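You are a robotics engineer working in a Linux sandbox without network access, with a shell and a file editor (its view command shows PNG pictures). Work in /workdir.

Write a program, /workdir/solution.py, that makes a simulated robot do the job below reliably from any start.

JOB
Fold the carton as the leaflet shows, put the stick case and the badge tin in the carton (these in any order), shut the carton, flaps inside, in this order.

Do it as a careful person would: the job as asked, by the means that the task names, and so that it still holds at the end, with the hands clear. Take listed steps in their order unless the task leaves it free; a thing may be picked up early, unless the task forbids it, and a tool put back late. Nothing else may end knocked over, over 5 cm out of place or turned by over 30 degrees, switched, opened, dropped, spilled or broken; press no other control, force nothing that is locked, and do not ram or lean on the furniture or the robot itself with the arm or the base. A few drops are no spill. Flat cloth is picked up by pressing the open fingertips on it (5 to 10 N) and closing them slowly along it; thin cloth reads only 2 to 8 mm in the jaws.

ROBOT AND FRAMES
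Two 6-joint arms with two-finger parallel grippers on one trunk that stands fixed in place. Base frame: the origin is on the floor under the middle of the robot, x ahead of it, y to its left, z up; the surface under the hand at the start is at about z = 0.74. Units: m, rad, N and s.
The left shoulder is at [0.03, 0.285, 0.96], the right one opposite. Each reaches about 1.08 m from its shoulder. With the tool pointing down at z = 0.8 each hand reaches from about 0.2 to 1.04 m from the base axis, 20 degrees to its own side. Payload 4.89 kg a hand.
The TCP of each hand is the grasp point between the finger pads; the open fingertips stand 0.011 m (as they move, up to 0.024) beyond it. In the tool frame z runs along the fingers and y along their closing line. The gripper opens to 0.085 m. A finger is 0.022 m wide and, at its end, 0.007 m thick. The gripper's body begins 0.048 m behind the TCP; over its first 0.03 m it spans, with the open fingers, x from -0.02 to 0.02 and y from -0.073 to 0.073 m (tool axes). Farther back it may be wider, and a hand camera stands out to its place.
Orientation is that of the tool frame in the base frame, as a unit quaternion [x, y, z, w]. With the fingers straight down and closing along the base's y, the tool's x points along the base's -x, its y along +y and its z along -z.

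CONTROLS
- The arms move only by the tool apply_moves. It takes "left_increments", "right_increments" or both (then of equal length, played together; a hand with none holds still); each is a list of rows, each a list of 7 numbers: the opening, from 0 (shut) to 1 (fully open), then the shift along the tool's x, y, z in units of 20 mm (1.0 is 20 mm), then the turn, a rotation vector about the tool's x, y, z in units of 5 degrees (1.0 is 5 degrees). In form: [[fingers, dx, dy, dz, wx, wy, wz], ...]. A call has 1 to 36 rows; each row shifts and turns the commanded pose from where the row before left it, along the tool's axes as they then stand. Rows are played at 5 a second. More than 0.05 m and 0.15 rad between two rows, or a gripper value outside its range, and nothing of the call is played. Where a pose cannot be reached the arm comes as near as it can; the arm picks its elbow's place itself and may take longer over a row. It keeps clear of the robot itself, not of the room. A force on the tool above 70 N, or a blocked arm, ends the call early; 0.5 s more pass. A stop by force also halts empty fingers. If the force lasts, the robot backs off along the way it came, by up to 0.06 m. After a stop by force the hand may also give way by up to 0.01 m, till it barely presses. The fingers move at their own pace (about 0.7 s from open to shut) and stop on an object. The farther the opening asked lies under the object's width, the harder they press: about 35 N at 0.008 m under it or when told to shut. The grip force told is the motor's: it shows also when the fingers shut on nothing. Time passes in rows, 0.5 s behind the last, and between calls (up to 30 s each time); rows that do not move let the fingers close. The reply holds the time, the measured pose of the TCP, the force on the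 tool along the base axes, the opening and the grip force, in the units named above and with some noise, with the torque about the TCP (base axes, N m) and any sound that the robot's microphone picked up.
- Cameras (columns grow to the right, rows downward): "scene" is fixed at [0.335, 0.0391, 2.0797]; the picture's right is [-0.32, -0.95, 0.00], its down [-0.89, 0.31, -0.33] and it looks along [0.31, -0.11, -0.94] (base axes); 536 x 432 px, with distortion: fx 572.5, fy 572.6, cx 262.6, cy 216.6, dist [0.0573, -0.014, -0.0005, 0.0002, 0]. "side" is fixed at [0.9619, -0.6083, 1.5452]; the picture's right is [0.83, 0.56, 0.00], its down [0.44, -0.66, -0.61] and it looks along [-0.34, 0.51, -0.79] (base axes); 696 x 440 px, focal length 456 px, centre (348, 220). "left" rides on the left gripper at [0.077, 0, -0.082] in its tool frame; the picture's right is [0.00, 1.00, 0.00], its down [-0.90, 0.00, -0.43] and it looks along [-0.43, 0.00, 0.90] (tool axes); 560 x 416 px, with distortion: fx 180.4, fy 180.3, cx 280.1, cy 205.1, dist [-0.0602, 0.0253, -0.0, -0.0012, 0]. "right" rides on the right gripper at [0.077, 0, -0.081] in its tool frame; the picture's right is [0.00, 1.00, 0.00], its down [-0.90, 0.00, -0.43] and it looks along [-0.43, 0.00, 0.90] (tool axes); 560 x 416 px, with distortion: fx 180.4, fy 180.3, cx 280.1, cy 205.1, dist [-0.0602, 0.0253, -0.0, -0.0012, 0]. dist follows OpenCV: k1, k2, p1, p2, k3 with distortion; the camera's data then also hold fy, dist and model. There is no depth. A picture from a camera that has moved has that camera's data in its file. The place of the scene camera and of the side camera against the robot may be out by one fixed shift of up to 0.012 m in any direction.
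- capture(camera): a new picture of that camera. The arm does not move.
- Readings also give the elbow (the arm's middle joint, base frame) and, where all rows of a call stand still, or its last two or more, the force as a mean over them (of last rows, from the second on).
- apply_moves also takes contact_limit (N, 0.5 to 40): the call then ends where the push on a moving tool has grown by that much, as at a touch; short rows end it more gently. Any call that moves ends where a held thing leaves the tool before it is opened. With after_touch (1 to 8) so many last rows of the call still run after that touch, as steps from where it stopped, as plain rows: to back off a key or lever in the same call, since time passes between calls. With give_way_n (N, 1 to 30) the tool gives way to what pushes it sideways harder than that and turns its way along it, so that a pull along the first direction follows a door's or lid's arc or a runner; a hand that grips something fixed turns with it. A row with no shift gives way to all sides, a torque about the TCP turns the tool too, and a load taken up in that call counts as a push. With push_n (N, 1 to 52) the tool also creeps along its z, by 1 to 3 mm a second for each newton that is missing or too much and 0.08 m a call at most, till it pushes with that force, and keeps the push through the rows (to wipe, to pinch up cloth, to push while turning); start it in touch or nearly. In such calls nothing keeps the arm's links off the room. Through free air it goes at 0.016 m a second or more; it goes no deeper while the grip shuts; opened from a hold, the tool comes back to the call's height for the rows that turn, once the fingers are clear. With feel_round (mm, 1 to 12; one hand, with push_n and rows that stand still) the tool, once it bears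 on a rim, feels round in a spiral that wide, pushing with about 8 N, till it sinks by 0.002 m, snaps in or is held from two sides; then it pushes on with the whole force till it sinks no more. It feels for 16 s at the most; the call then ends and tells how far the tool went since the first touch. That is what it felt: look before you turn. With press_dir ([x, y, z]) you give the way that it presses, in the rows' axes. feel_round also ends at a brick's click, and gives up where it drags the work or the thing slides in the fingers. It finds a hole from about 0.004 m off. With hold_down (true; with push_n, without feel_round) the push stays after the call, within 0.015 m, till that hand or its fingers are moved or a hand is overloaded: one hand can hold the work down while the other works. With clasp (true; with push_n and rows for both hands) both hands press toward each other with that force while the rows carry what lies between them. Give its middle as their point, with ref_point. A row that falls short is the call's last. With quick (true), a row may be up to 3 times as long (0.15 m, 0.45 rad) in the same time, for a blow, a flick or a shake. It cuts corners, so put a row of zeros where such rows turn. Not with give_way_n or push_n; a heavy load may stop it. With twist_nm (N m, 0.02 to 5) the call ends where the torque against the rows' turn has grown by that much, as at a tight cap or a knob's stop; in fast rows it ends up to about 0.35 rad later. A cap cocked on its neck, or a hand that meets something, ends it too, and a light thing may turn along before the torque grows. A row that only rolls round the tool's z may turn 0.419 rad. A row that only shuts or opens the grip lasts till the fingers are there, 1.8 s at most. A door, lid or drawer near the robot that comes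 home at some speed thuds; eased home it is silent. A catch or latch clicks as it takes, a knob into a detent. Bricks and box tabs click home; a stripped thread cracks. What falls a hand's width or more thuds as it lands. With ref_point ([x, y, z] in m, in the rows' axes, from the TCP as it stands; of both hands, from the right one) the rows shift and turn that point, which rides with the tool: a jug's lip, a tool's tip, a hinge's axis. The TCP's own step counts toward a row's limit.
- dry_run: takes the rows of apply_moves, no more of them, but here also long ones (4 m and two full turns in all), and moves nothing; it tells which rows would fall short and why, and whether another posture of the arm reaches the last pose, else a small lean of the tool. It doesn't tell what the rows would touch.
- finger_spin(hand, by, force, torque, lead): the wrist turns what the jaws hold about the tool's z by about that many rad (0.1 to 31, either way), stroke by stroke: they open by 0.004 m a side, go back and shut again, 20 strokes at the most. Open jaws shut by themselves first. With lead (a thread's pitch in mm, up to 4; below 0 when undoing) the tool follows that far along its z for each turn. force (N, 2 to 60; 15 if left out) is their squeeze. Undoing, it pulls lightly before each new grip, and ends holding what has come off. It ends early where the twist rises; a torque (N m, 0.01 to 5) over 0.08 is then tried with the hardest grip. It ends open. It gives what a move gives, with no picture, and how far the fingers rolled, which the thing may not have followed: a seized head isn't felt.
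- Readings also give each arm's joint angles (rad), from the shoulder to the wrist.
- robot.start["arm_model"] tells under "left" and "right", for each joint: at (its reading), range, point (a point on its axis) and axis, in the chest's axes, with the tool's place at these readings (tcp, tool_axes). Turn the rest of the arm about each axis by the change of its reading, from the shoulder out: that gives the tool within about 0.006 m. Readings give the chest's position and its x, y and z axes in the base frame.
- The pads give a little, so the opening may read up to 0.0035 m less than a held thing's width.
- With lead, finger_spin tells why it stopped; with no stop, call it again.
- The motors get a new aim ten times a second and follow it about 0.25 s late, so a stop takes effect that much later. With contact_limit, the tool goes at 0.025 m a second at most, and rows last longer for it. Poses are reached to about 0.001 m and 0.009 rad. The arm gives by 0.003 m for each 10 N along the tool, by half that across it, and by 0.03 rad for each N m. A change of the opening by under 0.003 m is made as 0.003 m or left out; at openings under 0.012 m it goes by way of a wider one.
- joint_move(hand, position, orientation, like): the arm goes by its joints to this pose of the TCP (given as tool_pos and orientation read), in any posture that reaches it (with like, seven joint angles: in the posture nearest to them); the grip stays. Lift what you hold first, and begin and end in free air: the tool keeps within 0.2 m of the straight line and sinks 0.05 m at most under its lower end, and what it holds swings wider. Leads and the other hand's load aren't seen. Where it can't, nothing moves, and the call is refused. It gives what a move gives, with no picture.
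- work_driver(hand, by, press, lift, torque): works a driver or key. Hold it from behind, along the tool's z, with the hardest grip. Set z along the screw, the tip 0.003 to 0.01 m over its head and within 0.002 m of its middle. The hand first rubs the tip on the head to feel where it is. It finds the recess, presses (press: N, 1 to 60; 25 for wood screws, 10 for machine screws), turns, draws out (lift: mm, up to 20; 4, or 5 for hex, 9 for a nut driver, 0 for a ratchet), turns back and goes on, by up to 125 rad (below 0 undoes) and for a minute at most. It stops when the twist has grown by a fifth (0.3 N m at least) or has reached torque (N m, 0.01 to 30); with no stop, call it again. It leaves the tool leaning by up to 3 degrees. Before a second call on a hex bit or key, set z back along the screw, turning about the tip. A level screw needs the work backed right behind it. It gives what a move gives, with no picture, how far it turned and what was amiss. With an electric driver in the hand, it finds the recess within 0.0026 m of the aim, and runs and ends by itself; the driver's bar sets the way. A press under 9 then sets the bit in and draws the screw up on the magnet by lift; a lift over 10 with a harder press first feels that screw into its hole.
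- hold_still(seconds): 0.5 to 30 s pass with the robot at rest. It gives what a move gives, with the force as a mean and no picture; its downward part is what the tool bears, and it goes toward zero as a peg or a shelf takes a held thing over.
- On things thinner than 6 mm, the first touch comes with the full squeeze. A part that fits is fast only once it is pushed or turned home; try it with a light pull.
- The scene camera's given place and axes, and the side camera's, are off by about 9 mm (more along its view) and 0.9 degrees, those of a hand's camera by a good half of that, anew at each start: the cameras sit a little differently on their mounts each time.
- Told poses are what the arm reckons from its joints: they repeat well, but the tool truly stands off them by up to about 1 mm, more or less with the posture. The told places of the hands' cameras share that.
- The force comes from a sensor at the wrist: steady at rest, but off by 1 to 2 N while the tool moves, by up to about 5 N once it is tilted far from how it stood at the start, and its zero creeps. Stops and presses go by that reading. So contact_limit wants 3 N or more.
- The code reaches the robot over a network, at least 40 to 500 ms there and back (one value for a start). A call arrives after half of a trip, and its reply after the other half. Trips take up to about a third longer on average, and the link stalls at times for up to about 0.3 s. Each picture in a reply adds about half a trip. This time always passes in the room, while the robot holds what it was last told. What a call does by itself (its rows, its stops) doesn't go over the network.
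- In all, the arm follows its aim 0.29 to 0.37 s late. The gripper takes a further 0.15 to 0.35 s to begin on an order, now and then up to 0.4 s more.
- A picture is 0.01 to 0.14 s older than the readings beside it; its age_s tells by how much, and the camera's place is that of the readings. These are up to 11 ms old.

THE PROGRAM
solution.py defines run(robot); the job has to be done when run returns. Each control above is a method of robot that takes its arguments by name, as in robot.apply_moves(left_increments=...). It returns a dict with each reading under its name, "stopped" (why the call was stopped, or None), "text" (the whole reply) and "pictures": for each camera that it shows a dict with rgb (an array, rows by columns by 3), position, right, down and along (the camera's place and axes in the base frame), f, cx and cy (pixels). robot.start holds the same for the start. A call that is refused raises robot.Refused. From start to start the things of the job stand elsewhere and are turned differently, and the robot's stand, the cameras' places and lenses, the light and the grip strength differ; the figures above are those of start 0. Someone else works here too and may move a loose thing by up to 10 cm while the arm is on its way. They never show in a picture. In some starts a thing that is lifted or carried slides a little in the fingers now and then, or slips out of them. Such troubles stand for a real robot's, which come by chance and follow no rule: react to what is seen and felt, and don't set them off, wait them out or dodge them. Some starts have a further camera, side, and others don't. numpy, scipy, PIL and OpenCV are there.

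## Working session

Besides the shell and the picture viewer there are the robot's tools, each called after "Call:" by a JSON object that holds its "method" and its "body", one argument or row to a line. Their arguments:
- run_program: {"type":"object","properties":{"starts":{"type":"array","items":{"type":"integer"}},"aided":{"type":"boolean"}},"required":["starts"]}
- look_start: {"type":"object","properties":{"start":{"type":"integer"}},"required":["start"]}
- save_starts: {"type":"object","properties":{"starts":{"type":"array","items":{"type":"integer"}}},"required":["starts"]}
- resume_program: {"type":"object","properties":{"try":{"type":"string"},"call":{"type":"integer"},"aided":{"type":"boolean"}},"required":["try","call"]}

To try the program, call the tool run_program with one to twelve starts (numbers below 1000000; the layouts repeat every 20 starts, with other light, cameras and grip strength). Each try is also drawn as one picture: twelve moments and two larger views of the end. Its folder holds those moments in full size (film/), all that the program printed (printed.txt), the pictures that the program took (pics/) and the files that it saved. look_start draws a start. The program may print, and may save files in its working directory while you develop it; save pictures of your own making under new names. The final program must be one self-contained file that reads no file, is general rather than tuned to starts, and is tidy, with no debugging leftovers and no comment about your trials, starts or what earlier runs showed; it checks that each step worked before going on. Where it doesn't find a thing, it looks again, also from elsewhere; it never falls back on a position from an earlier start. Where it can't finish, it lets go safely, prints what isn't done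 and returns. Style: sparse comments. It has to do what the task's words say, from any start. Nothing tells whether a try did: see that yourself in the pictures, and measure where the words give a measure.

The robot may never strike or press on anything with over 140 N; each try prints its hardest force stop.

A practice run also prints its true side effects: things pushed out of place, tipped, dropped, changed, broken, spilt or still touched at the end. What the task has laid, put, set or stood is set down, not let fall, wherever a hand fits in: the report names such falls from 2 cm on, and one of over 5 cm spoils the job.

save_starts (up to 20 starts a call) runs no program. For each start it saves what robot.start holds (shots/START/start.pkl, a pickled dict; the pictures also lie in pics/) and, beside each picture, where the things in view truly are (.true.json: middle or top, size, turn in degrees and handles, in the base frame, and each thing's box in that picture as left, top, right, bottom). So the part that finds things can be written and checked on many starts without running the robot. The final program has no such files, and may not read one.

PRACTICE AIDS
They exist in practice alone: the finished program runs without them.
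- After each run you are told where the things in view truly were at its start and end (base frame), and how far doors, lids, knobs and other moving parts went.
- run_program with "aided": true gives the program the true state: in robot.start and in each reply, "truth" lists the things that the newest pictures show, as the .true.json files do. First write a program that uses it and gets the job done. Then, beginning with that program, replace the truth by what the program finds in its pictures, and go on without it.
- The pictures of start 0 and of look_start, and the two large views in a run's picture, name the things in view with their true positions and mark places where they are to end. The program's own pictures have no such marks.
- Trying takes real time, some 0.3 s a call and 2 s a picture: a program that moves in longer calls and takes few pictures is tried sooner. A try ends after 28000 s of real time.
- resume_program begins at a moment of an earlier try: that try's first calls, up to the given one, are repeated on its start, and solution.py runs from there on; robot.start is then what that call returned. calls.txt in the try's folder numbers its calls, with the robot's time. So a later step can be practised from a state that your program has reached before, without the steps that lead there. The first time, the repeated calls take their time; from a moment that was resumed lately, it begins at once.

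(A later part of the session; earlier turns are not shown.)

```bash
cd /workdir; ls; ls dev dev_ok2; cat final; cat mk; wc -l dev/motion.py dev/vision.py dev/steps.py dev/job.py
```

```text
__pycache__
dev
dev_ctx4
dev_ctx5
dev_ok1
dev_ok2
final
geo.py
mk
pics
runs
shots
solution.py
start0
summ.py
dev:
aid.py
e1.py
e2.py
e3.py
e4.py
e5.py
e6.py
e7.py
e8.py
e9.py
fake.py
fake2.py
items_eval.py
job.py
kin.py
lib0.py
logs.py
motion.py
none.py
off.py
rim.py
show.py
solution_ok3.py
steps.py
steps_040.py
t1.py
t2.py
t3.py
vis.py
vision.py
x1.py
x2.py
x3.py
x4.py
x5.py
x6.py
x7.py
x8.py
y1.py
y10.py
y2.py
y3.py
y4.py
y5.py
y6.py
y7.py
y8.py
y9.py
z1.py

dev_ok2:
aid.py
e1.py
e2.py
e3.py
e4.py
e5.py
e6.py
e7.py
e8.py
e9.py
fake.py
fake2.py
items_eval.py
job.py
kin.py
lib0.py
logs.py
motion.py
none.py
off.py
rim.py
show.py
steps.py
steps_040.py
t1.py
t2.py
t3.py
vis.py
vision.py
x1.py
x2.py
x3.py
x4.py
x5.py
x6.py
x7.py
x8.py
y1.py
y10.py
y2.py
y3.py
y4.py
y5.py
y6.py
y7.py
y8.py
y9.py
z1.py
#!/bin/sh
cd /workdir; cat dev/motion.py dev/vision.py dev/steps.py dev/job.py | grep -v '#D$' > solution.py; python3 -m py_compile solution.py; wc -l solution.py
#!/bin/sh
cd /workdir; cat dev/motion.py dev/vision.py dev/steps.py dev/job.py dev/aid.py dev/$1 > solution.py; python3 -m py_compile solution.py
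  235 dev/motion.py
  329 dev/vision.py
  281 dev/steps.py
  474 dev/job.py
 1319 total
```

```bash
cd /workdir; cat dev/job.py
```

```text
SIDES = (-1, 1)
TRAY = ["front", "top", "inner"] + [(name, s) for name in ("side", "front ear") for s in SIDES]


def grasp(camera):
    """The hand's turn for carrying; the lean lengthens its reach."""
    return aim(camera, 12 * unit(camera))


class Job(Folder):
    def __init__(self, robot):
        super().__init__(robot)
        self.case, self.tin = Item("stick case", 88, 40, -24), Item("badge tin", 51, 51, 38)
        self.items = [self.case, self.tin]
        self.angles, self.locked = {}, False
        self.cameras = {name: Camera() for name in self.rig.hands}
        for name, camera in self.cameras.items():
            View(robot.start["pictures"][name], camera)

    # Looking

    def snap(self, *hands):
        """Pictures from free hands at rest; their readings also end any drift of the reckoned commands."""
        self.rig.hold(0.5)
        views = []
        for hand in hands or self.rig.hands.values():
            if np.linalg.norm(hand.at - hand.p) > 1.2: print('    drift', hand.name, hand.at - hand.p, '%.1f' % angle_between(hand.R, hand.axes))  #D
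            hand.p, hand.R = hand.at, hand.axes
            views.append(View(self.rig.robot.capture(camera=hand.name)["pictures"][hand.name], self.cameras[hand.name]))
        return views

    def overviews(self):
        """Pictures of the whole table from two places, then from two others."""
        for places in (((540, 230, 300), (470, 160, 300)), ((660, 380, 260), (640, 150, 300))):
            views = []
            for x, y, z in places:
                self.play(*(Path(hand, BASE).above(TABLE + 200).to((x, hand.side * y, TABLE + z), aim((-1, 0)), 85)
                            for hand in self.rig.hands.values()))
                views += self.snap()
            yield views

    def survey(self):
        for views in self.overviews():
            self.edge = table_edge(views)
            self.frame = search(views, [Frame((680, 0, TABLE), 0, m) for m in (1, -1)], Shape({}), 240, 70)
            self.frame, _, quality = fit(views, self.frame, {})
            judge(self, 'survey q %.2f edge %s' % (quality, self.edge))  #D
            if quality > 0.4 and self.edge:
                break
        else:
            raise Failed("the blank is not to be seen")
        self.choose_hands()
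        for item in self.items:
            self.seek(item, views)

    def spot(self, item, views):
        return item.find(views, (self.edge + 240, 0), (240, 620))

    def seek(self, item, views=None):
        if not (views and self.spot(item, views) or any(self.spot(item, views) for views in self.overviews())):
            raise Failed("the %s is not to be seen" % item.name)
        judge_item(self, item, 'seek')  #D

    def watch(self, hand):
        """The way to where a hand sees its half of the carton."""
        v, z = -140, 130
        if hand is self.lid_hand:
            v, z = 290 if self.locked else 240, 200 if self.angles.get("back") else 130
        path = Path(hand, Frame((self.edge + 160, *self.frame.origin[1:]), 0, self.frame.mirror))
        return path.above(z - 30).to((-20, v, z), aim((-1, 0)), 85)

    def view(self, *hands):
        hands = hands or (self.front_hand, self.lid_hand)
        self.play(*map(self.watch, hands))
        return self.snap(*hands)

    def locate(self, views):
        """Bring the carton's frame and angles up to date, if it shows in these pictures."""
        loose = [name for name, angle in self.angles.items() if angle and not (self.locked and name in TRAY)]
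        best = fit(views, self.frame, self.angles, loose)
        if best[2] < 0.6:
            again = fit(views, search(views, [self.frame], Shape(self.angles), 140, 40), self.angles, loose)
            best = max(best, again, key=lambda result: result[2])
        if best[2] > 0.4:
            self.frame, self.angles, _ = best
        judge(self, 'look q %.2f' % best[2])  #D
        return best[2] > 0.4

    def look(self, *guesses):
        """Find the carton and the items with both hands' cameras, and measure the creases that the guesses name."""
        self.angles.update(*guesses[:1])
        for views in itertools.chain([self.view()], self.overviews()):
            for _ in range(2 if guesses else 1):
                guess = likeliest(views, self.frame, self.angles, guesses or [{}])
                self.angles.update(guess)
                for name in guess:
                    self.angles.update(likeliest(views, self.frame, self.angles, [{name: a} for a in range(-21, 136, 3)]))
                found = self.locate(views)
            if found:
                for item in self.items:
                    item.find(views, item.at, (120, 120), 0.6)
                return
        raise Failed("the carton is not to be seen")

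    # Carrying

    def hand_for(self, item):
        return self.lid_hand if (item.at[1] - self.frame.origin[1]) * self.frame.mirror > 100 else self.front_hand

    def by_tray(self, item, distance):
        return self.locked and np.abs(self.frame.local(item.at)[:2]).max() < distance

    def holds(self, hand, item):
        return abs(hand.width - item.width) < 5

    def inspect(self, hand, item):
        """Look at the item from close above; gives the side that the camera is on, or None if the item is not there."""
        path = Path(hand, BASE)
        camera = np.array([-1.0, 0]) if item.round else -np.sign(cos(item.yaw)) * np.array([cos(item.yaw), sin(item.yaw)])
        for _ in range(4):
            expected = item.at
            path.above(TABLE + 100).to((*item.at[:2], path.point()[2]), grasp(camera), 85)
            self.play(path.height(TABLE + 90))
            seen = item.find(self.snap(hand), item.at, (140, 140), 0.42)
            judge_item(self, item, 'close')  #D
            if not seen:
                item.mistaken.append(item.at)
                self.seek(item)
                return None
            if not item.round:
                along = np.array([cos(item.yaw), sin(item.yaw)])
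                camera = along * np.sign(along @ camera)
            if np.linalg.norm(item.at - expected) < 25:
                break
        return camera

    def pick(self, hand, item):
        camera = self.inspect(hand, item)
        if camera is None:
            return False
        room, depth = (14, 9) if self.by_tray(item, 75) else (26, 8.5)
        path = Path(hand, BASE)
        self.play(path.to((*item.at[:2], TABLE + 65), grasp(camera), item.width + room, speed=100))
        if not self.play(path.height(TABLE + depth), contact_limit=8):
            self.play(path.grip(0))
            print('    grip w %.1f %.0f N' % (hand.width, self.rig.reply[hand.name + '_gripper_force']))  #D
            if self.holds(hand, item):
                item.mistaken.clear()
                return True
        self.release(hand, item)
        return False

    def dislodge(self, hand, item):
        """Feel for an item that has landed by a wall of the tray and draw it away, so that it lies flat and free."""
        camera = self.inspect(hand, item)
        if camera is None:
            return
        place = self.frame.local(item.at + (*camera * 8, 0))  # what stands high seems farther from the camera
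        gaps = np.abs(place[:2]) - (81.5, 73)
        wall = np.argmax(gaps)
        away = np.eye(3)[wall] * np.sign(place[wall] * gaps[wall])
        place += away * max(20 - abs(gaps[wall]), 0)
        path = self.path(hand)
        self.play(path.to((*place[:2], 80), aim((-1, 0)), 0))
        self.play(path.height(10), contact_limit=5)
        print('    dislodge', place, away, path.point()[2])  #D
        if path.point()[2] > 25 or abs(gaps[wall]) < item.width / 2 + 14:
            path.by((0, 0, -2.5)).by(away * 30, speed=25)
        self.play(path.above(90, speed=100), carrying=True)
        self.look()

    def release(self, hand, item):
        self.play(self.path(hand).grip(item.width + 14).above(90, speed=100))

    def carry(self, hand, item, places, R):
        """Carry the item along these places and lower it at the last; False if it is lost or meets something high."""
        path = self.path(hand).height(places[0][2], speed=60)
        for place in places:
            path.to(place, R, speed=120)
        if self.play(path.wait(0.4), carrying=True) not in (None, "short") or not self.holds(hand, item):
            return False
        self.play(path.height(-2), carrying=True, contact_limit=4)
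        return self.holds(hand, item) and path.point()[2] < 16

    def move(self, item, route, camera=(-1, 0)):
        """Take the item along a route in the carton's frame and set it down at its end; gives the hand."""
        for tries in range(7):
            if tries and self.by_tray(item, 140):
                self.dislodge(self.hand_for(item), item)
            hand = self.hand_for(item)
            if not self.pick(hand, item):
                continue
            path = self.path(hand)
            places = route(*path.point()[:2])
            R = min((grasp(camera), grasp(np.negative(camera))), key=lambda R: R[0, 0] - R[:, 0] @ path.R[:, 0])
            done = self.carry(hand, item, places, R)
            if not done and self.holds(hand, item):
                self.carry(hand, item, [(*self.path(hand).point()[:2], 70), (*path.point()[:2], 70)], path.R)
            item.at, item.yaw = np.array([*hand.at[:2], TABLE + 12]), np.degrees(np.arctan2(hand.axes[1, 0], hand.axes[0, 0]))
            self.release(hand, item)
            if done:
                return hand
            print('    carry failed', hand.width)  #D
            self.look()
        raise Failed("the %s cannot be carried" % item.name)

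    # Making room

    def goal(self):
        """Where the blank is best folded: square to the table's edge, and in reach of both hands."""
        mirror, x = self.frame.mirror, self.edge + 158
        least = max(270 - np.sqrt(max(875 ** 2 - (x + 123) ** 2, 200 ** 2)), -110)
        return Frame((x, max(least, min(self.frame.origin[1] * mirror, -20)) * mirror, TABLE), 0, mirror)

    def in_the_way(self, at, radius):
        goal = self.goal()
        shift = goal.origin - self.frame.origin
        passing = [self.frame.moved(*shift[:2] * k, -self.frame.yaw * k).local(at) for k in np.linspace(0, 1, 6)]
        blank = any(panel.covers(place[:2], radius + 10) for panel in PANELS.values() for place in passing)
        u, v, _ = goal.local(at)
        return blank or (abs(u) < 175 + radius and -220 - radius < v < 345 + radius)

    def clear(self):
        """Put the items aside that lie where the blank or the fingers will go."""
        for item, other in (self.items, self.items[::-1]):
            if self.in_the_way(item.at, item.radius) and not item.staged:
                side = self.outward(self.hand_for(item)) * self.frame.mirror
                places = [np.array([self.edge + x, side * y, TABLE + 12]) for y in range(380, 540, 30) for x in (170, 260, 90)]
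                free = [p for p in places if not self.in_the_way(p, item.radius + 20) and np.linalg.norm(p - other.at) > 140]
                place = (*self.frame.local((free or places[-1:])[0])[:2], 66 if self.angles else 28)
                self.move(item, lambda u, v: [place], -self.frame.axes[0, :2])
                self.look()

    def drag(self, goal):
        """Slide the carton toward `goal` with the fingertips of both hands on it; they slip a little."""
        def handy(hand, v):
            point = self.frame.world((0, v, 0))
            return 40 < point[0] - self.edge < 330 and hand.stretch(point) < 865

        flat = {self.front_hand: [0] if self.angles else range(-160, -39, 10),
                self.lid_hand: range(215 if self.locked else 285, 124, -10)}
        spots = {hand: next((v for v in places if handy(hand, v)), places[-1]) for hand, places in flat.items()}
        self.play(*(self.path(hand).to((0, v, 70), aim((-1, 0)), 36).to((0, v, 8)).to((0, v, -2.5), speed=20) for hand, v in spots.items()))
        paths = [self.path(hand) for hand in spots]
        start, shift, yaw = self.frame, 1.1 * (goal.origin - self.frame.origin), 1.2 * (goal.yaw - self.frame.yaw)
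        n = int(max(np.linalg.norm(shift) / 8, abs(yaw) / 1.8)) + 2
        for k in np.arange(1, n + 1) / n:
            for path in paths:
                path.frame = start.moved(*shift[:2] * k, yaw * k)
                path.to()
        self.play(*(path.wait(0.4).height(60) for path in paths))
        self.frame = goal

    def arrange(self, slack):
        """Clear the room round the carton and slide it to its place, unless it is near enough."""
        for _ in range(7):
            self.clear()
            goal = self.goal()
            u, v, _ = np.abs(goal.local(self.frame.origin))
            if max(u / 6, v / 12, abs(self.frame.yaw) / 2.5) < slack:
                return
            self.drag(goal)
            self.look()
        raise Failed("the blank does not slide")

    def prepare(self):
        self.survey()
        self.look()
        self.arrange(1)
        # Seeing the blank with the wrists turned three ways tells how the cameras sit.
        for _ in range(3):
            views = []
            for toward in (1, 0, -1):
                R = aim((abs(toward) - 1, toward))
                self.play(*(self.path(hand).to((0, 50 + self.outward(hand) * 160, 110), R, 85) for hand in self.rig.hands.values()))
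                views += self.snap()
            self.frame, _, quality = fit(views, self.frame, {}, reaches=(10, 5, 3, 3), calibrate=True)
            judge(self, 'calibrated q %.2f' % quality)  #D
            print('[cal]', {n: c.error.round(2).tolist() for n, c in self.cameras.items()})  #D
            if quality > 0.7:
                return
            for camera in self.cameras.values():
                camera.error = np.zeros(6)
            self.look()
            self.arrange(1)

    # Folding

    def secure(self, hand, *place, **how):
        """Pin the carton with one hand, and see with the other that it is where it was thought to be."""
        for _ in range(4):
            self.arrange(2.2)
            before = self.frame
            if self.pin(hand, *place, **how) and self.locate(self.view(self.other(hand))):
                if np.linalg.norm(self.frame.origin - before.origin) < 8:
                    return
            self.unpin(hand)
            self.look()
        raise Failed("the carton cannot be held down")

    def attempt(self, work, *arguments):
        try:
            work(*arguments)
        except Blocked:
            self.let_go()

    def let_go(self):
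        for hand in self.rig.hands.values():
            path = Path(hand, BASE).grip(max(hand.gap, hand.width + 14 if hand.width < 70 else 85, 30))
            self.play(path.by((0, 0, 25), speed=50).above(TABLE + 130, speed=80), carrying=True)

    def crease(self, names, expected, least, work):
        """Work at these creases till the pictures show that they keep their angles."""
        for tries in range(7):
            todo = [name for name in names if self.angles.get(name, 0) < least]
            if not todo:
                return
            if tries in (2, 4):  # an item may have been moved into the way
                views = next(self.overviews())
                for item in self.items:
                    self.spot(item, views)
            self.attempt(work, todo)
            self.look({name: expected for name in todo})
            print('   ', {name: round(self.angles[name]) for name in todo})  #D
        if any(self.angles[name] < least for name in names):
            raise Failed("a panel does not stay up: %s" % (todo[0],))

    def fold_sides(self):
        def work(names):
            s = names[0][1]
            self.secure(self.front_hand, -s * 12, -52, 40, camera=-1, brace=s * 3)
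            self.fold(self.lid_hand, self.angles.get(names[0], 0), (s * 81.5, 30), (s, 0), 48.3, (-1, 0), 36, (0, 1), 153, 10)
            self.unpin(self.front_hand)
            self.angles.update({("front ear", s): -10, ("back ear", s): -10})

        for s in SIDES:
            self.crease([("side", s)], 86, 68, work)

    def fold_ears(self):
        def back(names):
            self.secure(self.front_hand, -12, -52, 40, camera=-1)
            for _, s in names:
                self.sweep_ear(self.lid_hand, s, 1)
            self.unpin(self.front_hand)

        def front(names):
            self.secure(self.lid_hand, 0, 30, 28)
            for _, s in names:
                self.sweep_ear(self.front_hand, s, -1)
            self.unpin(self.lid_hand)

        for name, work in (("back ear", back), ("front ear", front)):
            self.crease([(name, s) for s in SIDES], 80, 55, work)

    def fold_front(self):
        def stand(_):
            self.secure(self.lid_hand, 0, 30, 28)
            self.raise_front(self.angles.get("front", 0))
            self.unpin(self.lid_hand)

        def roll():
            self.secure(self.lid_hand, 0, 30, 28)
            self.rig.heard.clear()
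            pinched = self.roll_front(self.angles.get("top", 0) + self.angles.get("inner", 0) > 40)
            self.unpin(self.lid_hand)
            if pinched:
                self.press_tabs()
            else:
                self.let_go()

        self.crease(["front"], 50, 30, stand)
        for _ in range(4):
            self.attempt(roll)
            self.locked = "click" in self.rig.heard
            if self.locked:
                self.angles.update({name: 90 for name in TRAY})
            self.look({"front": 90} if self.locked else {"front": 52, "top": 55, "inner": 50})
            print('   ', {name: round(self.angles[name]) for name in TRAY[:3]})  #D
            if self.angles["front"] > 78:
                self.locked = True
                self.angles.update({name: 90 for name in TRAY})
                return
            self.locked = False
        raise Failed("the tabs do not go into their slots")

    def fold_lid(self):
        def flap(_):
            self.secure(self.front_hand, 0, 142, 25)
            self.fold(self.lid_hand, self.angles.get("flap", 0), (0, 267.6), (0, 1), 39.5, (0, 1), 50, (1, 0), 103, 2)
            self.unpin(self.front_hand)

        def wing(names):
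            s = names[0][1]
            self.secure(self.front_hand, -s * 25, 142, 25)
            self.fold(self.lid_hand, self.angles.get(names[0], 0), (s * 77, 212), (s, 0), 39.4, (-1, 0), 36, (0, 1), 165, 6)
            self.unpin(self.front_hand)

        # The flap is only half creased: its spring against the front wall keeps the lid shut.
        self.crease(["flap"], 54, 35, flap)
        for s in SIDES:
            self.crease([("wing", s)], 93, 83, wing)

    def fold_back(self):
        def work(_):
            self.secure(self.front_hand, 25, 0, 22, force=35)
            self.raise_back()
            self.unpin(self.front_hand)
            self.seat_wall()

        # What lies beyond the lid is fetched while the lid is flat, so that it need not be carried high.
        for item in self.items:
            if self.hand_for(item) is self.lid_hand:
                near = -15 if not any(other.staged for other in self.items) else 85
                self.move(item, lambda u, v: [(152, max(v, near), 28), (152, near, 28)])
                item.staged = True
                self.look()
        self.crease(["back"], 40, 22, work)

    # Filling and shutting

    def berthed(self, item):
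        u, v, _ = self.frame.local(item.at)
        return abs(u - item.berth) < 11 and abs(v) < 16 and (item.round or abs(cos(item.yaw - self.frame.yaw)) < 0.25)

    def load(self, item):
        def route(u, v):
            near = min(190 / np.hypot(u, v), 1)
            return [(u * near, v * near, 28 if near < 1 else 66), (u * near, v * near, 66), (item.berth, 0, 66)]

        for _ in range(4):
            hand = self.move(item, route, (-1, 0) if item.round else (0, -1))
            self.play(self.path(hand).grip(85))
            views = self.snap(hand)
            self.look()
            seen = item.find(views, item.at, (100, 100), 0.42)
            judge_item(self, item, 'loaded')  #D
            if seen and self.berthed(item):
                return
        raise Failed("the %s does not lie in the carton" % item.name)

    def shut(self):
        self.angles.update({("back ear", s): 88 for s in SIDES})
        states = [(50, 45, 54), (40, 0, 54), (90, 93, 88)]
        for work in [self.crease_lid] + [self.tuck] * 4:
            self.attempt(work)
            self.look(*({"back": back, "lid": lid, "flap": flap} for back, lid, flap in states))
            print('   ', {name: round(self.angles[name]) for name in ('back', 'lid', 'flap')})  #D
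            if self.angles["back"] + self.angles["lid"] > 170:
                return
        raise Failed("the lid does not stay down")


def run(robot):
    robot = Spy(robot)  #D
    job = Job(robot)
    steps = [("finding the blank and making room for it", job.prepare),
             ("folding the sides up", job.fold_sides),
             ("folding the ears in", job.fold_ears),
             ("rolling the front wall over the ears", job.fold_front),
             ("creasing the lid's flap and wings", job.fold_lid),
             ("folding the back wall up", job.fold_back),
             ("putting the stick case in", lambda: job.load(job.case)),
             ("putting the badge tin in", lambda: job.load(job.tin)),
             ("shutting the carton", job.shut)]
    try:
        while steps:
            print('==', steps[0][0])  #D
            steps[0][1]()
            steps.pop(0)
    except (Failed, Blocked, robot.Refused) as trouble:
        print("Stopped: %s. Not done: %s." % (trouble, "; ".join(name for name, _ in steps)))
        job.let_go()
```

```bash
cd /workdir; cat dev/motion.py dev/steps.py
```

```text
import itertools
import re
import sys  #D
from collections import namedtuple

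import cv2
import numpy as np
from scipy.optimize import least_squares
from scipy.spatial.transform import Rotation

UP = np.array([0.0, 0.0, 1.0])


class Failed(Exception):
    """A step cannot be done."""


class Blocked(Exception):
    """A hand has met something that it did not expect."""


def unit(v):
    v = np.asarray(v, float)
    return v / np.linalg.norm(v)


def turn(axis, degrees):
    return Rotation.from_rotvec(unit(axis) * np.radians(degrees)).as_matrix()


def sin(degrees):
    return np.sin(np.radians(degrees))


def cos(degrees):
    return np.cos(np.radians(degrees))


def aim(camera, lean=(0, 0)):
    """Fingers down, the camera toward `camera`, the hand's body leaning by the vector `lean` (degrees)."""
    x = unit([camera[0], camera[1], 0])
    R = np.column_stack([x, np.cross(-UP, x), -UP])
    angle = np.hypot(*lean)
    return turn([-lean[1], lean[0], 0], angle) @ R if angle else R


def tip_reach(gap):
    """How far the fingertips stand beyond the TCP at this gap (mm)."""
    return np.sqrt(55.0 ** 2 - (gap / 2 - 6.5) ** 2) - 30.7


def corners(gap):
    """The fingertips' corners in the tool frame, from the middle between the tips (mm)."""
    return np.array([[x, s * (gap / 2 + y), 0] for x in (-11, 11) for s in (-1, 1) for y in (0, 7)])


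def corner(R, gap, toward):
    """The place on the fingertips' ends that lies farthest along `toward`."""
    c = corners(gap)
    reach = c @ R.T @ unit(toward)
    return c[reach > reach.max() - 0.05].mean(0)


def angle_between(R, Q):
    return np.degrees(Rotation.from_matrix(R.T @ Q).magnitude())


def strides(a, b):
    """How many rows it takes from one pose to another."""
    return int(max(np.linalg.norm(b[0] - a[0]) / 48, angle_between(a[1], b[1]) / 8.3)) + 1


def between(a, b, share):
    w = Rotation.from_matrix(a[1].T @ b[1]).as_rotvec()
    return a[0] + (b[0] - a[0]) * share, a[1] @ Rotation.from_rotvec(w * share).as_matrix(), a[2] + (b[2] - a[2]) * share


class Frame:
    """A frame on the table in mm: u away from the robot, v toward the lid; mirrored if the lid is at the right."""

    def __init__(self, origin, yaw, mirror=1):
        self.origin, self.yaw, self.mirror = np.array(origin, float), yaw, mirror
        self.axes = turn(UP, yaw) @ np.diag([1.0, mirror, 1.0])

    def moved(self, x, y, yaw=0):
        return Frame(self.origin + (x, y, 0), self.yaw + yaw, self.mirror)

    def world(self, points):
        return self.origin + np.asarray(points, float) @ self.axes.T

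    def local(self, points):
        return (np.asarray(points, float) - self.origin) @ self.axes

    def world_turn(self, R):
        return self.axes @ R @ np.diag([1.0, self.mirror, 1.0])

    def local_turn(self, R):
        return self.axes.T @ R @ np.diag([1.0, self.mirror, 1.0])


BASE = Frame((0, 0, 0), 0)


class Hand:
    """One hand's commanded and measured state (mm, base frame)."""

    def __init__(self, name, reply):
        self.name, self.side = name, 1 if name == "left" else -1
        self.read(reply)
        self.p, self.R, self.gap = self.at, self.axes, min(self.width, 85.0)

    def read(self, reply):
        self.at = np.array(reply[self.name + "_tool_pos"], float) * 1000
        self.axes = Rotation.from_quat(reply[self.name + "_orientation"]).as_matrix()
        self.force = np.array(reply[self.name + "_ft_force"], float)
        self.width = reply[self.name + "_grip_width"] * 1000

    def stretch(self, point):
        """How far out from the shoulder a point lies; fingers that point down reach 880."""
        return np.hypot(point[0] - 30, point[1] - 285 * self.side)


class Path:
    """Rows of commanded poses for one hand, given by where a place on its fingertips goes in a frame."""

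    def __init__(self, hand, frame):
        self.hand, self.frame = hand, frame
        self.restart()

    def restart(self):
        self.rows = []
        self.p, self.R, self.gap = self.frame.local(self.hand.p), self.frame.local_turn(self.hand.R), self.hand.gap

    def point(self, ref=(0, 0, 0)):
        return self.p + self.R @ (np.array(ref, float) + (0, 0, tip_reach(self.gap)))

    def to(self, point=None, R=None, gap=None, ref=(0, 0, 0), speed=150, spin=35, rows=1):
        if R is not None and R[:, 0] @ self.R[:, 0] < -0.6 and self.R[0, 0] > -0.99:
            self.to(R=aim((-1, 0)))  # the wrist cannot turn the other way round
        start, R0, gap0 = self.point(ref), self.R, self.gap
        point = start if point is None else np.array(point, float)
        R = R0 if R is None else R
        gap = gap0 if gap is None else gap
        w = Rotation.from_matrix(R0.T @ R).as_rotvec()
        n = int(np.ceil(max(rows, np.linalg.norm(point - start) / speed * 5, np.degrees(np.linalg.norm(w)) / spin * 5)))
        for k in np.arange(1, n + 1) / n:
            self.R = R0 @ Rotation.from_rotvec(w * k).as_matrix()
            self.gap = gap0 + (gap - gap0) * k
            self.p = start + (point - start) * k - self.R @ (np.array(ref, float) + (0, 0, tip_reach(self.gap)))
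            self.rows.append((self.frame.world(self.p), self.frame.world_turn(self.R), self.gap))
        return self

    def by(self, shift, **how):
        return self.to(self.point() + shift, **how)

    def height(self, z, **how):
        return self.by((0, 0, z - self.point()[2]), **how)

    def above(self, z, **how):
        return self.height(max(self.point()[2], z), **how)

    def grip(self, gap):
        """Open or shut the fingers while the hand stands still."""
        self.gap = gap
        return self.wait(1.2)

    def wait(self, seconds):
        return self.to(rows=round(seconds * 5))


class Rig:
    def __init__(self, robot):
        self.robot = robot
        self.hands = {name: Hand(name, robot.start) for name in ("left", "right")}
        self.heard = set()

    def read(self, reply):
        self.reply = reply
        self.heard.update(re.findall(r"\w+", reply.get("heard") or ""))
        for hand in self.hands.values():
            hand.read(reply)

    def hold(self, seconds):
        self.read(self.robot.hold_still(seconds=seconds))

    @staticmethod
    def increments(hand, rows):
        p, R, out = hand.p, hand.R, []
        for q, Q, gap in rows:
            w = np.degrees(Rotation.from_matrix(R.T @ Q).as_rotvec())
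            out.append([float(v) for v in (np.clip(gap / 85, 0, 1), *(R.T @ (q - p) / 20), *(w / 5))])
            p, R = q, Q
        return out

    def play(self, *paths, carrying=False, **options):
        """Run the paths together; they are empty afterwards and go on from where the hands are."""
        paths = [getattr(path, "path", path) for path in paths]
        stopped = self.send(paths, carrying, options)
        for path in paths:
            path.restart()
        return stopped

    def send(self, paths, carrying, options):
        n = max(len(path.rows) for path in paths)
        todo = {path.hand: path.rows + path.rows[-1:] * (n - len(path.rows)) for path in paths if path.rows}
        while n:
            steps = max(strides((hand.p, hand.R), rows[0]) for hand, rows in todo.items())
            for hand, rows in todo.items():
                rows[:1] = [between((hand.p, hand.R, rows[0][2]), rows[0], (k + 1) / steps) for k in range(steps)]
            n += steps - 1
            self.read(self.robot.apply_moves(**{h.name + "_increments": self.increments(h, r[:36]) for h, r in todo.items()}, **options))
            stopped = self.reply["stopped"]
            row = re.search(r"row (\d+)", stopped or "row 36")
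            row = min(int(row.group(1)) if row else 1, n)
            for hand in self.hands.values():
                if stopped:
                    todo.setdefault(hand, [(hand.p, hand.R, hand.gap)] * n)
                    hand.p, hand.R, hand.gap = hand.at, hand.axes, todo[hand][row - 1][2]
                elif hand in todo:
                    hand.p, hand.R, hand.gap = todo[hand][row - 1]
            # A stop also comes when fingers that only pressed on the card leave it.
            if stopped and (carrying or "held thing" not in stopped):
                if not options: print("STOP", stopped[:70])  #D
                if not carrying and not options:
                    raise Blocked(stopped)
                return stopped
            row -= bool(stopped)
            n -= row
            todo = {hand: rows[row:] for hand, rows in todo.items()}
        for hand in todo:
            if np.linalg.norm(hand.at - hand.p) > 2.2 + 0.7 * np.linalg.norm(hand.force):
                print("SHORT", hand.name, "at", hand.p.round(), hand.at - hand.p, hand.force, sys._getframe(2).f_code.co_name)  #D
                hand.p, hand.R = hand.at, hand.axes
                return "short"
        return None


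LID_HINGE = np.array([0, 76.5, 49.6])


class Pair:
    """Two open fingers side by side at a panel's edge; each is placed by its distance from the edge and its height."""

    def __init__(self, path, edge, out, camera, gap, first, lean=0):
        self.path, self.hand, self.gap, self.half = path, path.hand, gap, gap / 2 + 3.5
        self.edge, self.out, self.along = (np.array([*v, 0.0]) for v in (edge, out, first))
        self.level = aim(camera, np.multiply(out, lean))
        self.sign = np.sign(self.level[:, 1] @ self.along)
        self.ref = np.array([-11 * np.sign(self.level[:, 0] @ self.out), 0, 0])

    def to(self, out1, z1, out2=None, z2=None, **how):
        if out2 is None:
            out2, z2 = out1, z1
        line = self.out * (out1 - out2) + UP * (z1 - z2)
        y = self.sign * unit(line + self.along * np.sqrt(4 * self.half ** 2 - line @ line))
        x = unit(self.level[:, 0] - y * (y @ self.level[:, 0]))
        middle = self.edge + self.out * (out1 + out2) / 2 + UP * (z1 + z2) / 2
        self.path.to(middle, np.column_stack([x, y, np.cross(x, y)]), self.gap, self.ref, **how)
        return self

    def tip(self, finger):
        """Measured distance and height of the first finger (1), the second (-1) or their middle (0)."""
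        place = self.ref + (0, finger * self.sign * self.half, tip_reach(self.gap))
        offset = self.path.frame.local(self.hand.at + self.hand.axes @ place) - self.edge
        return np.array([offset @ self.out, offset[2]])


class Folder:
    def __init__(self, robot):
        self.rig = Rig(robot)
        self.rig.read(robot.start)
        self.play = self.rig.play

    def choose_hands(self):
        names = ("right", "left")[::self.frame.mirror]
        self.front_hand, self.lid_hand = (self.rig.hands[n] for n in names)

    def path(self, hand):
        return Path(hand, self.frame)

    def outward(self, hand):
        return 1 if hand is self.lid_hand else -1

    def other(self, hand):
        return self.front_hand if hand is self.lid_hand else self.lid_hand

    def pin(self, hand, u, v, lean, force=45, camera=1, brace=0):
        """Press the card down with the fingertips, the hand leaning to its own side."""
        s = self.outward(hand)
        R = aim((0, s * camera), (0, s * lean))
        low = corner(R, 36, -UP)
        path = self.path(hand).above(110).to((u, v + s * 10, 110), R, 36, low)
        self.play(path.to((u, v, 70), ref=low).wait(0.2))
        if self.play(path.to((u, v, 8), ref=low), contact_limit=10) not in (None, "short"):
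            return False
        self.play(path.to((u, v, 5), ref=low).wait(0.4))
        idle = hand.force
        self.play(path.to((u - force / 14, v, CARD - force / 2.3), ref=low, speed=25))
        self.play(path.by(((hand.force - idle) @ self.frame.axes + (brace, 0, 0)) * (1, 1, 0) / 2.8))
        return True

    def unpin(self, hand, above=110):
        self.play(self.path(hand).by((0, 0, 25), speed=50).height(above))

    def pry(self, hand, edge, out, camera, gap, first, lift=6, push=3, above=90):
        """Get a finger beside a flat panel's edge and below it: the other finger raises it by friction first."""
        pair = Pair(self.path(hand), edge, out, camera, gap, first)
        pair.path.above(above)
        self.play(pair.to(9, above).to(9, 6).to(9, -2.5, speed=20))
        pair.edge[2] = pair.tip(0)[1]
        self.play(pair.to(9, -0.5, 16, 0, speed=25).path.wait(0.4))
        idle = hand.force
        pair.edge += pair.out * 2
        for _ in range(5):
            self.play(pair.to(-push, -0.5, 7 - push, 0, speed=20).path.wait(0.2))
            pressed = (hand.force - idle) @ self.frame.axes @ pair.out
            feel(self, hand, 'pry %.1f' % pressed)  #D
            if pressed > 8.5:
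                break
            pair.edge -= pair.out * min((10.5 - pressed) / 2.8, 3)
        self.play(pair.to(-push, lift, 4, 0, speed=20))
        feel(self, hand, 'lift')  #D
        self.play(pair.to(-push, lift, -push, 0, speed=15).to(4, lift, -push, 0, speed=15).to(4, 8, -push - 1, 8, speed=15))
        feel(self, hand, 'lift2')  #D
        return pair

    def raise_panel(self, hand, now, hinge, out, length, camera, gap, first):
        """Stand a panel upright that is at `now` degrees."""
        edge = np.add(hinge, np.multiply(out, length))
        if now < 15:
            pair = self.pry(hand, edge, out, camera, gap, first)
        else:
            pair = Pair(self.path(hand).above(110), edge, out, camera, gap, first)
            pair.to(8, 110).to(8, max(length * sin(now) - 16, 1), speed=60)
        for a, behind in ((30, 5), (40, 0), (50, 0)):
            x = length * (cos(a) - 1) - 3.5
            if a > now:
                pair.to(x + behind, length * sin(a) - 6, x, length * sin(a) - 6, speed=30)
        for a in (65, 78, 90):
            pair.to(length * (cos(a) - 1), length - 12, speed=40)
        return pair

    def fold(self, hand, now, hinge, out, length, camera, gap, first, angle, seconds):
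        """Bend a panel over to `angle` and keep it there a while; card springs back by almost half."""
        pair, r = self.raise_panel(hand, now, hinge, out, length, camera, gap, first), length - 12
        for a in [*range(102, angle, 12), angle]:
            pair.to(r * cos(a) + 1.5 * sin(a) - length, 1.5 + r * sin(a) - 1.5 * cos(a), speed=35)
        self.play(pair)
        feel(self, hand, 'fold')  #D
        self.rig.hold(seconds)
        for a in [*range(angle - 15, 90, -15)]:
            pair.to(r * cos(a) - length + 2, 3 + r * sin(a), speed=50)
        self.play(pair.to(22 - length, r, speed=50).path.height(90))

    def sweep_ear(self, hand, side, end, angle=140, seconds=6, radius=38):
        """Swing an ear of a standing side inward; the finger leans away so that it pushes low."""
        path = self.path(hand)
        path.above(90)

        def to(a, z, **how):
            along = np.array([-side * sin(a), end * cos(a), 0])
            normal = np.array([side * cos(a), end * sin(a), 0])
            R = aim((-1, 0), normal[:2] * (6 if side > 0 else 12, 12))
            clear = 1.5 + (corners(0) @ R.T @ normal).max()
            path.to(np.array([side * 83, end * 73.2, z]) + along * radius + normal * clear, R, 0, **how)

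        to(-35, 90)
        to(-35, 12, speed=100)
        for a in [*range(-15, angle, 15), angle]:
            to(a, np.interp(a, (0, 90), (12, 20)), speed=50)
        self.play(path)
        feel(self, hand, 'ear')  #D
        self.rig.hold(seconds)
        for a in range(angle - 20, 55, -20):
            to(a, 20, speed=80)
        self.play(path.height(90))

    def raise_front(self, now):
        pair = self.raise_panel(self.front_hand, now, (0, -76.5), (0, -1), 99.5, (0, -1), 30, (1, 0))
        self.play(pair.to(-112, 86, speed=30))
        feel(self, self.front_hand, 'front')  #D
        self.rig.hold(3)
        self.play(pair.to(-40, 75, speed=60).path.height(95))

    def roll_front(self, hooked, u=-45):
        """Roll the inner wall over the ears and keep it pinched against the front wall."""
        hand = self.front_hand
        path = self.path(hand)

        def tip(v, z, lean=20, gap=50, back=7, **how):
            path.to((u, v, z), aim((-1, 0), (0, -lean)), gap, (0, gap / 2 + back, 0), **how)

        if hooked:
            tip(-90, 160, 45, 85, 0)
            tip(-70, 88, 45, 85, 0, speed=80)
            tip(-19, 88, 45, 85, 0, speed=40)
        else:
            tip(-180, 95)
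            tip(-180, 45)
            for a in (35, 50, 65, 80):
                tip(-78 - 95 * cos(a), 95 * sin(a), speed=60)
            for a in (-80, -60, -40, -20):
                tip(-75 + 39 * cos(a) + 1.5 * sin(a), 55 - 39 * sin(a) + 1.5 * cos(a), speed=35)
        self.play(path)
        # The finger slides toward the crease, which lifts the tabs clear of the floor.
        for a in (0, 15, 30, 45, 60, 70, 80, 90):
            r, lean = np.interp(a, (0, 30, 90), (30, 32, 24)), np.interp(a, (0, 60), (20, 0))
            v = -71 + r * cos(a) + 1.5 * sin(a)
            tip(v, 53.5 - r * sin(a) + 1.5 * cos(a), lean, (v + 78) / cos(lean), 0, speed=10)
        self.play(path.to(gap=6).wait(1))
        feel(self, hand, 'rolled')  #D
        self.play(path.to(R=aim((-1, 0), (-20, 0)), ref=(0, 0, -12), spin=15))
        print('    pinch w %.1f grip %.0f' % (hand.width, self.rig.reply[hand.name + '_gripper_force']), hand.force)  #D
        self.play(path.by(hand.force @ self.frame.axes * (1, 1, 0) / 2.8))
        return hand.width < 13

    def press_tabs(self):
        """Press on the pinched double wall until its tabs click into their slots."""
        hand, holder = self.lid_hand, self.front_hand
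        press = self.path(hand).to((45, -70, 90), aim((0, 1), (9, 6)), 0).height(58, speed=60)
        self.play(press.height(40, speed=20))
        while "click" not in self.rig.heard and hand.force[2] < 57 and press.point()[2] > 18:
            self.play(press.by((0, 0, -3), speed=20))
        print('    press', hand.force, self.rig.heard)  #D
        self.play(self.path(holder).grip(40))
        self.play(press.height(58, speed=40))
        self.play(press.height(110), self.path(holder).wait(0.6).height(100))

    def raise_back(self, seconds=10):
        """Take the lid by its near wing and stand the back wall up."""
        hand = self.lid_hand
        path = self.path(hand)

        def grip(wall, lid, gap=0, back=0, **how):
            R = aim((0, -1), (0, 50 - lid))
            crease = np.array([-77.5, 76.5 + 48.1 * cos(wall), 1.5 + 48.1 * sin(wall)])
            path.to(crease + turn((1, 0, 0), lid) @ (0, 50, 18) - R[:, 2] * back, R, gap, **how)

        path.above(90)
        grip(0, 0, 36, 100)
        grip(0, 0, 36, speed=80)
        self.play(path.to(gap=0).wait(1))
        feel(self, hand, 'wing')  #D
        for a in range(6, 91, 6):
            grip(a, min(a, 78), speed=40, spin=25)
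        self.play(path)
        feel(self, hand, 'lifted')  #D
        self.rig.hold(seconds)
        for a in range(84, 53, -6):
            grip(a, min(a, 78), speed=40, spin=25)
        path.to(gap=36).wait(1)
        grip(54, 54, 36, 100)
        self.play(path)

    def seat_wall(self):
        """Press the double wall down again; the pull on the lid lifts its tabs a little."""
        path = self.path(self.front_hand).above(100).to((0, -65, 100), aim((0, -1)), 85).height(58, speed=80)
        self.play(path.height(33, speed=20).wait(1).height(60, speed=30).height(110))

    def hold_tray(self, force=15):
        path = self.path(self.front_hand).above(100).to((0, -82, 100), aim((0, -1), (0, -20)), 85).height(60, speed=80)
        self.play(path.height(49.5 - force / 2.3, speed=20))

    def span(self, path, slope, gap, wall=77, z=28):
        """One finger behind the back wall, the other on the lid, which slopes by so many degrees."""
        lean = slope + np.degrees(np.arcsin((1.5 - 1.5 * sin(slope) + (LID_HINGE[2] - z) * cos(slope)) / gap))
        start, first = path.gap, np.degrees(np.arccos(-path.R[2, 2]))
        begin = path.point((0, start / 2, 0))
        n = int(max(abs(gap - start) / 4, abs(lean - first) / 2)) + 1
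        for k in np.arange(1, n + 1) / n:
            g = start + (gap - start) * k
            path.to(begin + ((0, wall, z) - begin) * k, aim((-1, 0), (0, first + (lean - first) * k)), g, (0, g / 2, 0), speed=40)
        return path

    def lean_lid(self):
        """Push the back wall up and the lid over it; the front hand holds the tray till then."""
        self.hold_tray()
        path, low = self.path(self.lid_hand), (0, 22.5, 0)
        path.above(200).to((0, 300, 200), aim((-1, 0), (0, 30)), 45).to((0, 290, 50), aim((-1, 0), (0, 62)), ref=low)
        for v, z, speed in ((230, 22, 80), (160, 28, 50), (78, 28, 25)):
            path.to((0, v, z), ref=low, speed=speed)
        self.play(path)
        self.play(self.span(path, 33, 45))
        self.play(self.span(path, 31, 81))
        self.play(self.path(self.front_hand).by((0, 0, 8), speed=20).by((0, -60, 0), speed=60).height(110))
        return path

    def leave_lid(self, path):
        self.rig.hold(8)
        self.play(self.span(path, 40, 85, 82).by((0, 80, 20), speed=60).height(200))

    def crease_lid(self):
        """Bend the lid once; the force that this takes makes the tray slide, so it is not yet tucked in."""
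        path = self.lean_lid()
        self.play(self.span(path, 6, 80))
        self.leave_lid(path)

    def tuck(self):
        """Shut the lid, bending its flap on the way so that it goes in behind the front wall."""
        lid, flap = self.lean_lid(), self.path(self.front_hand)
        R = aim((0, -1), (0, -20))
        tip = corner(R, 50, (0, 1, 0))

        def press(slope):
            return self.span(lid, slope, 72 + 0.3 * slope)

        def on_flap(slope, bend, r=28):
            return LID_HINGE + turn((1, 0, 0), -slope) @ ((0, -143, 0) + turn((1, 0, 0), bend) @ (0, -r, 1.5))

        self.play(press(23), flap.to((0, -115, 110), R, 50, tip))
        for slope, bend in ((23, 40), (23, 60), (22, 80), (20, 95), (19, 106), (16, 106)):
            self.play(press(slope), flap.to(on_flap(slope, bend), ref=tip, speed=30))
        self.play(press(9), flap.by((0, -3, 0), speed=5))
        self.play(flap.by((0, -50, 10), speed=40))
        self.play(press(-4))
        self.leave_lid(lid)
```

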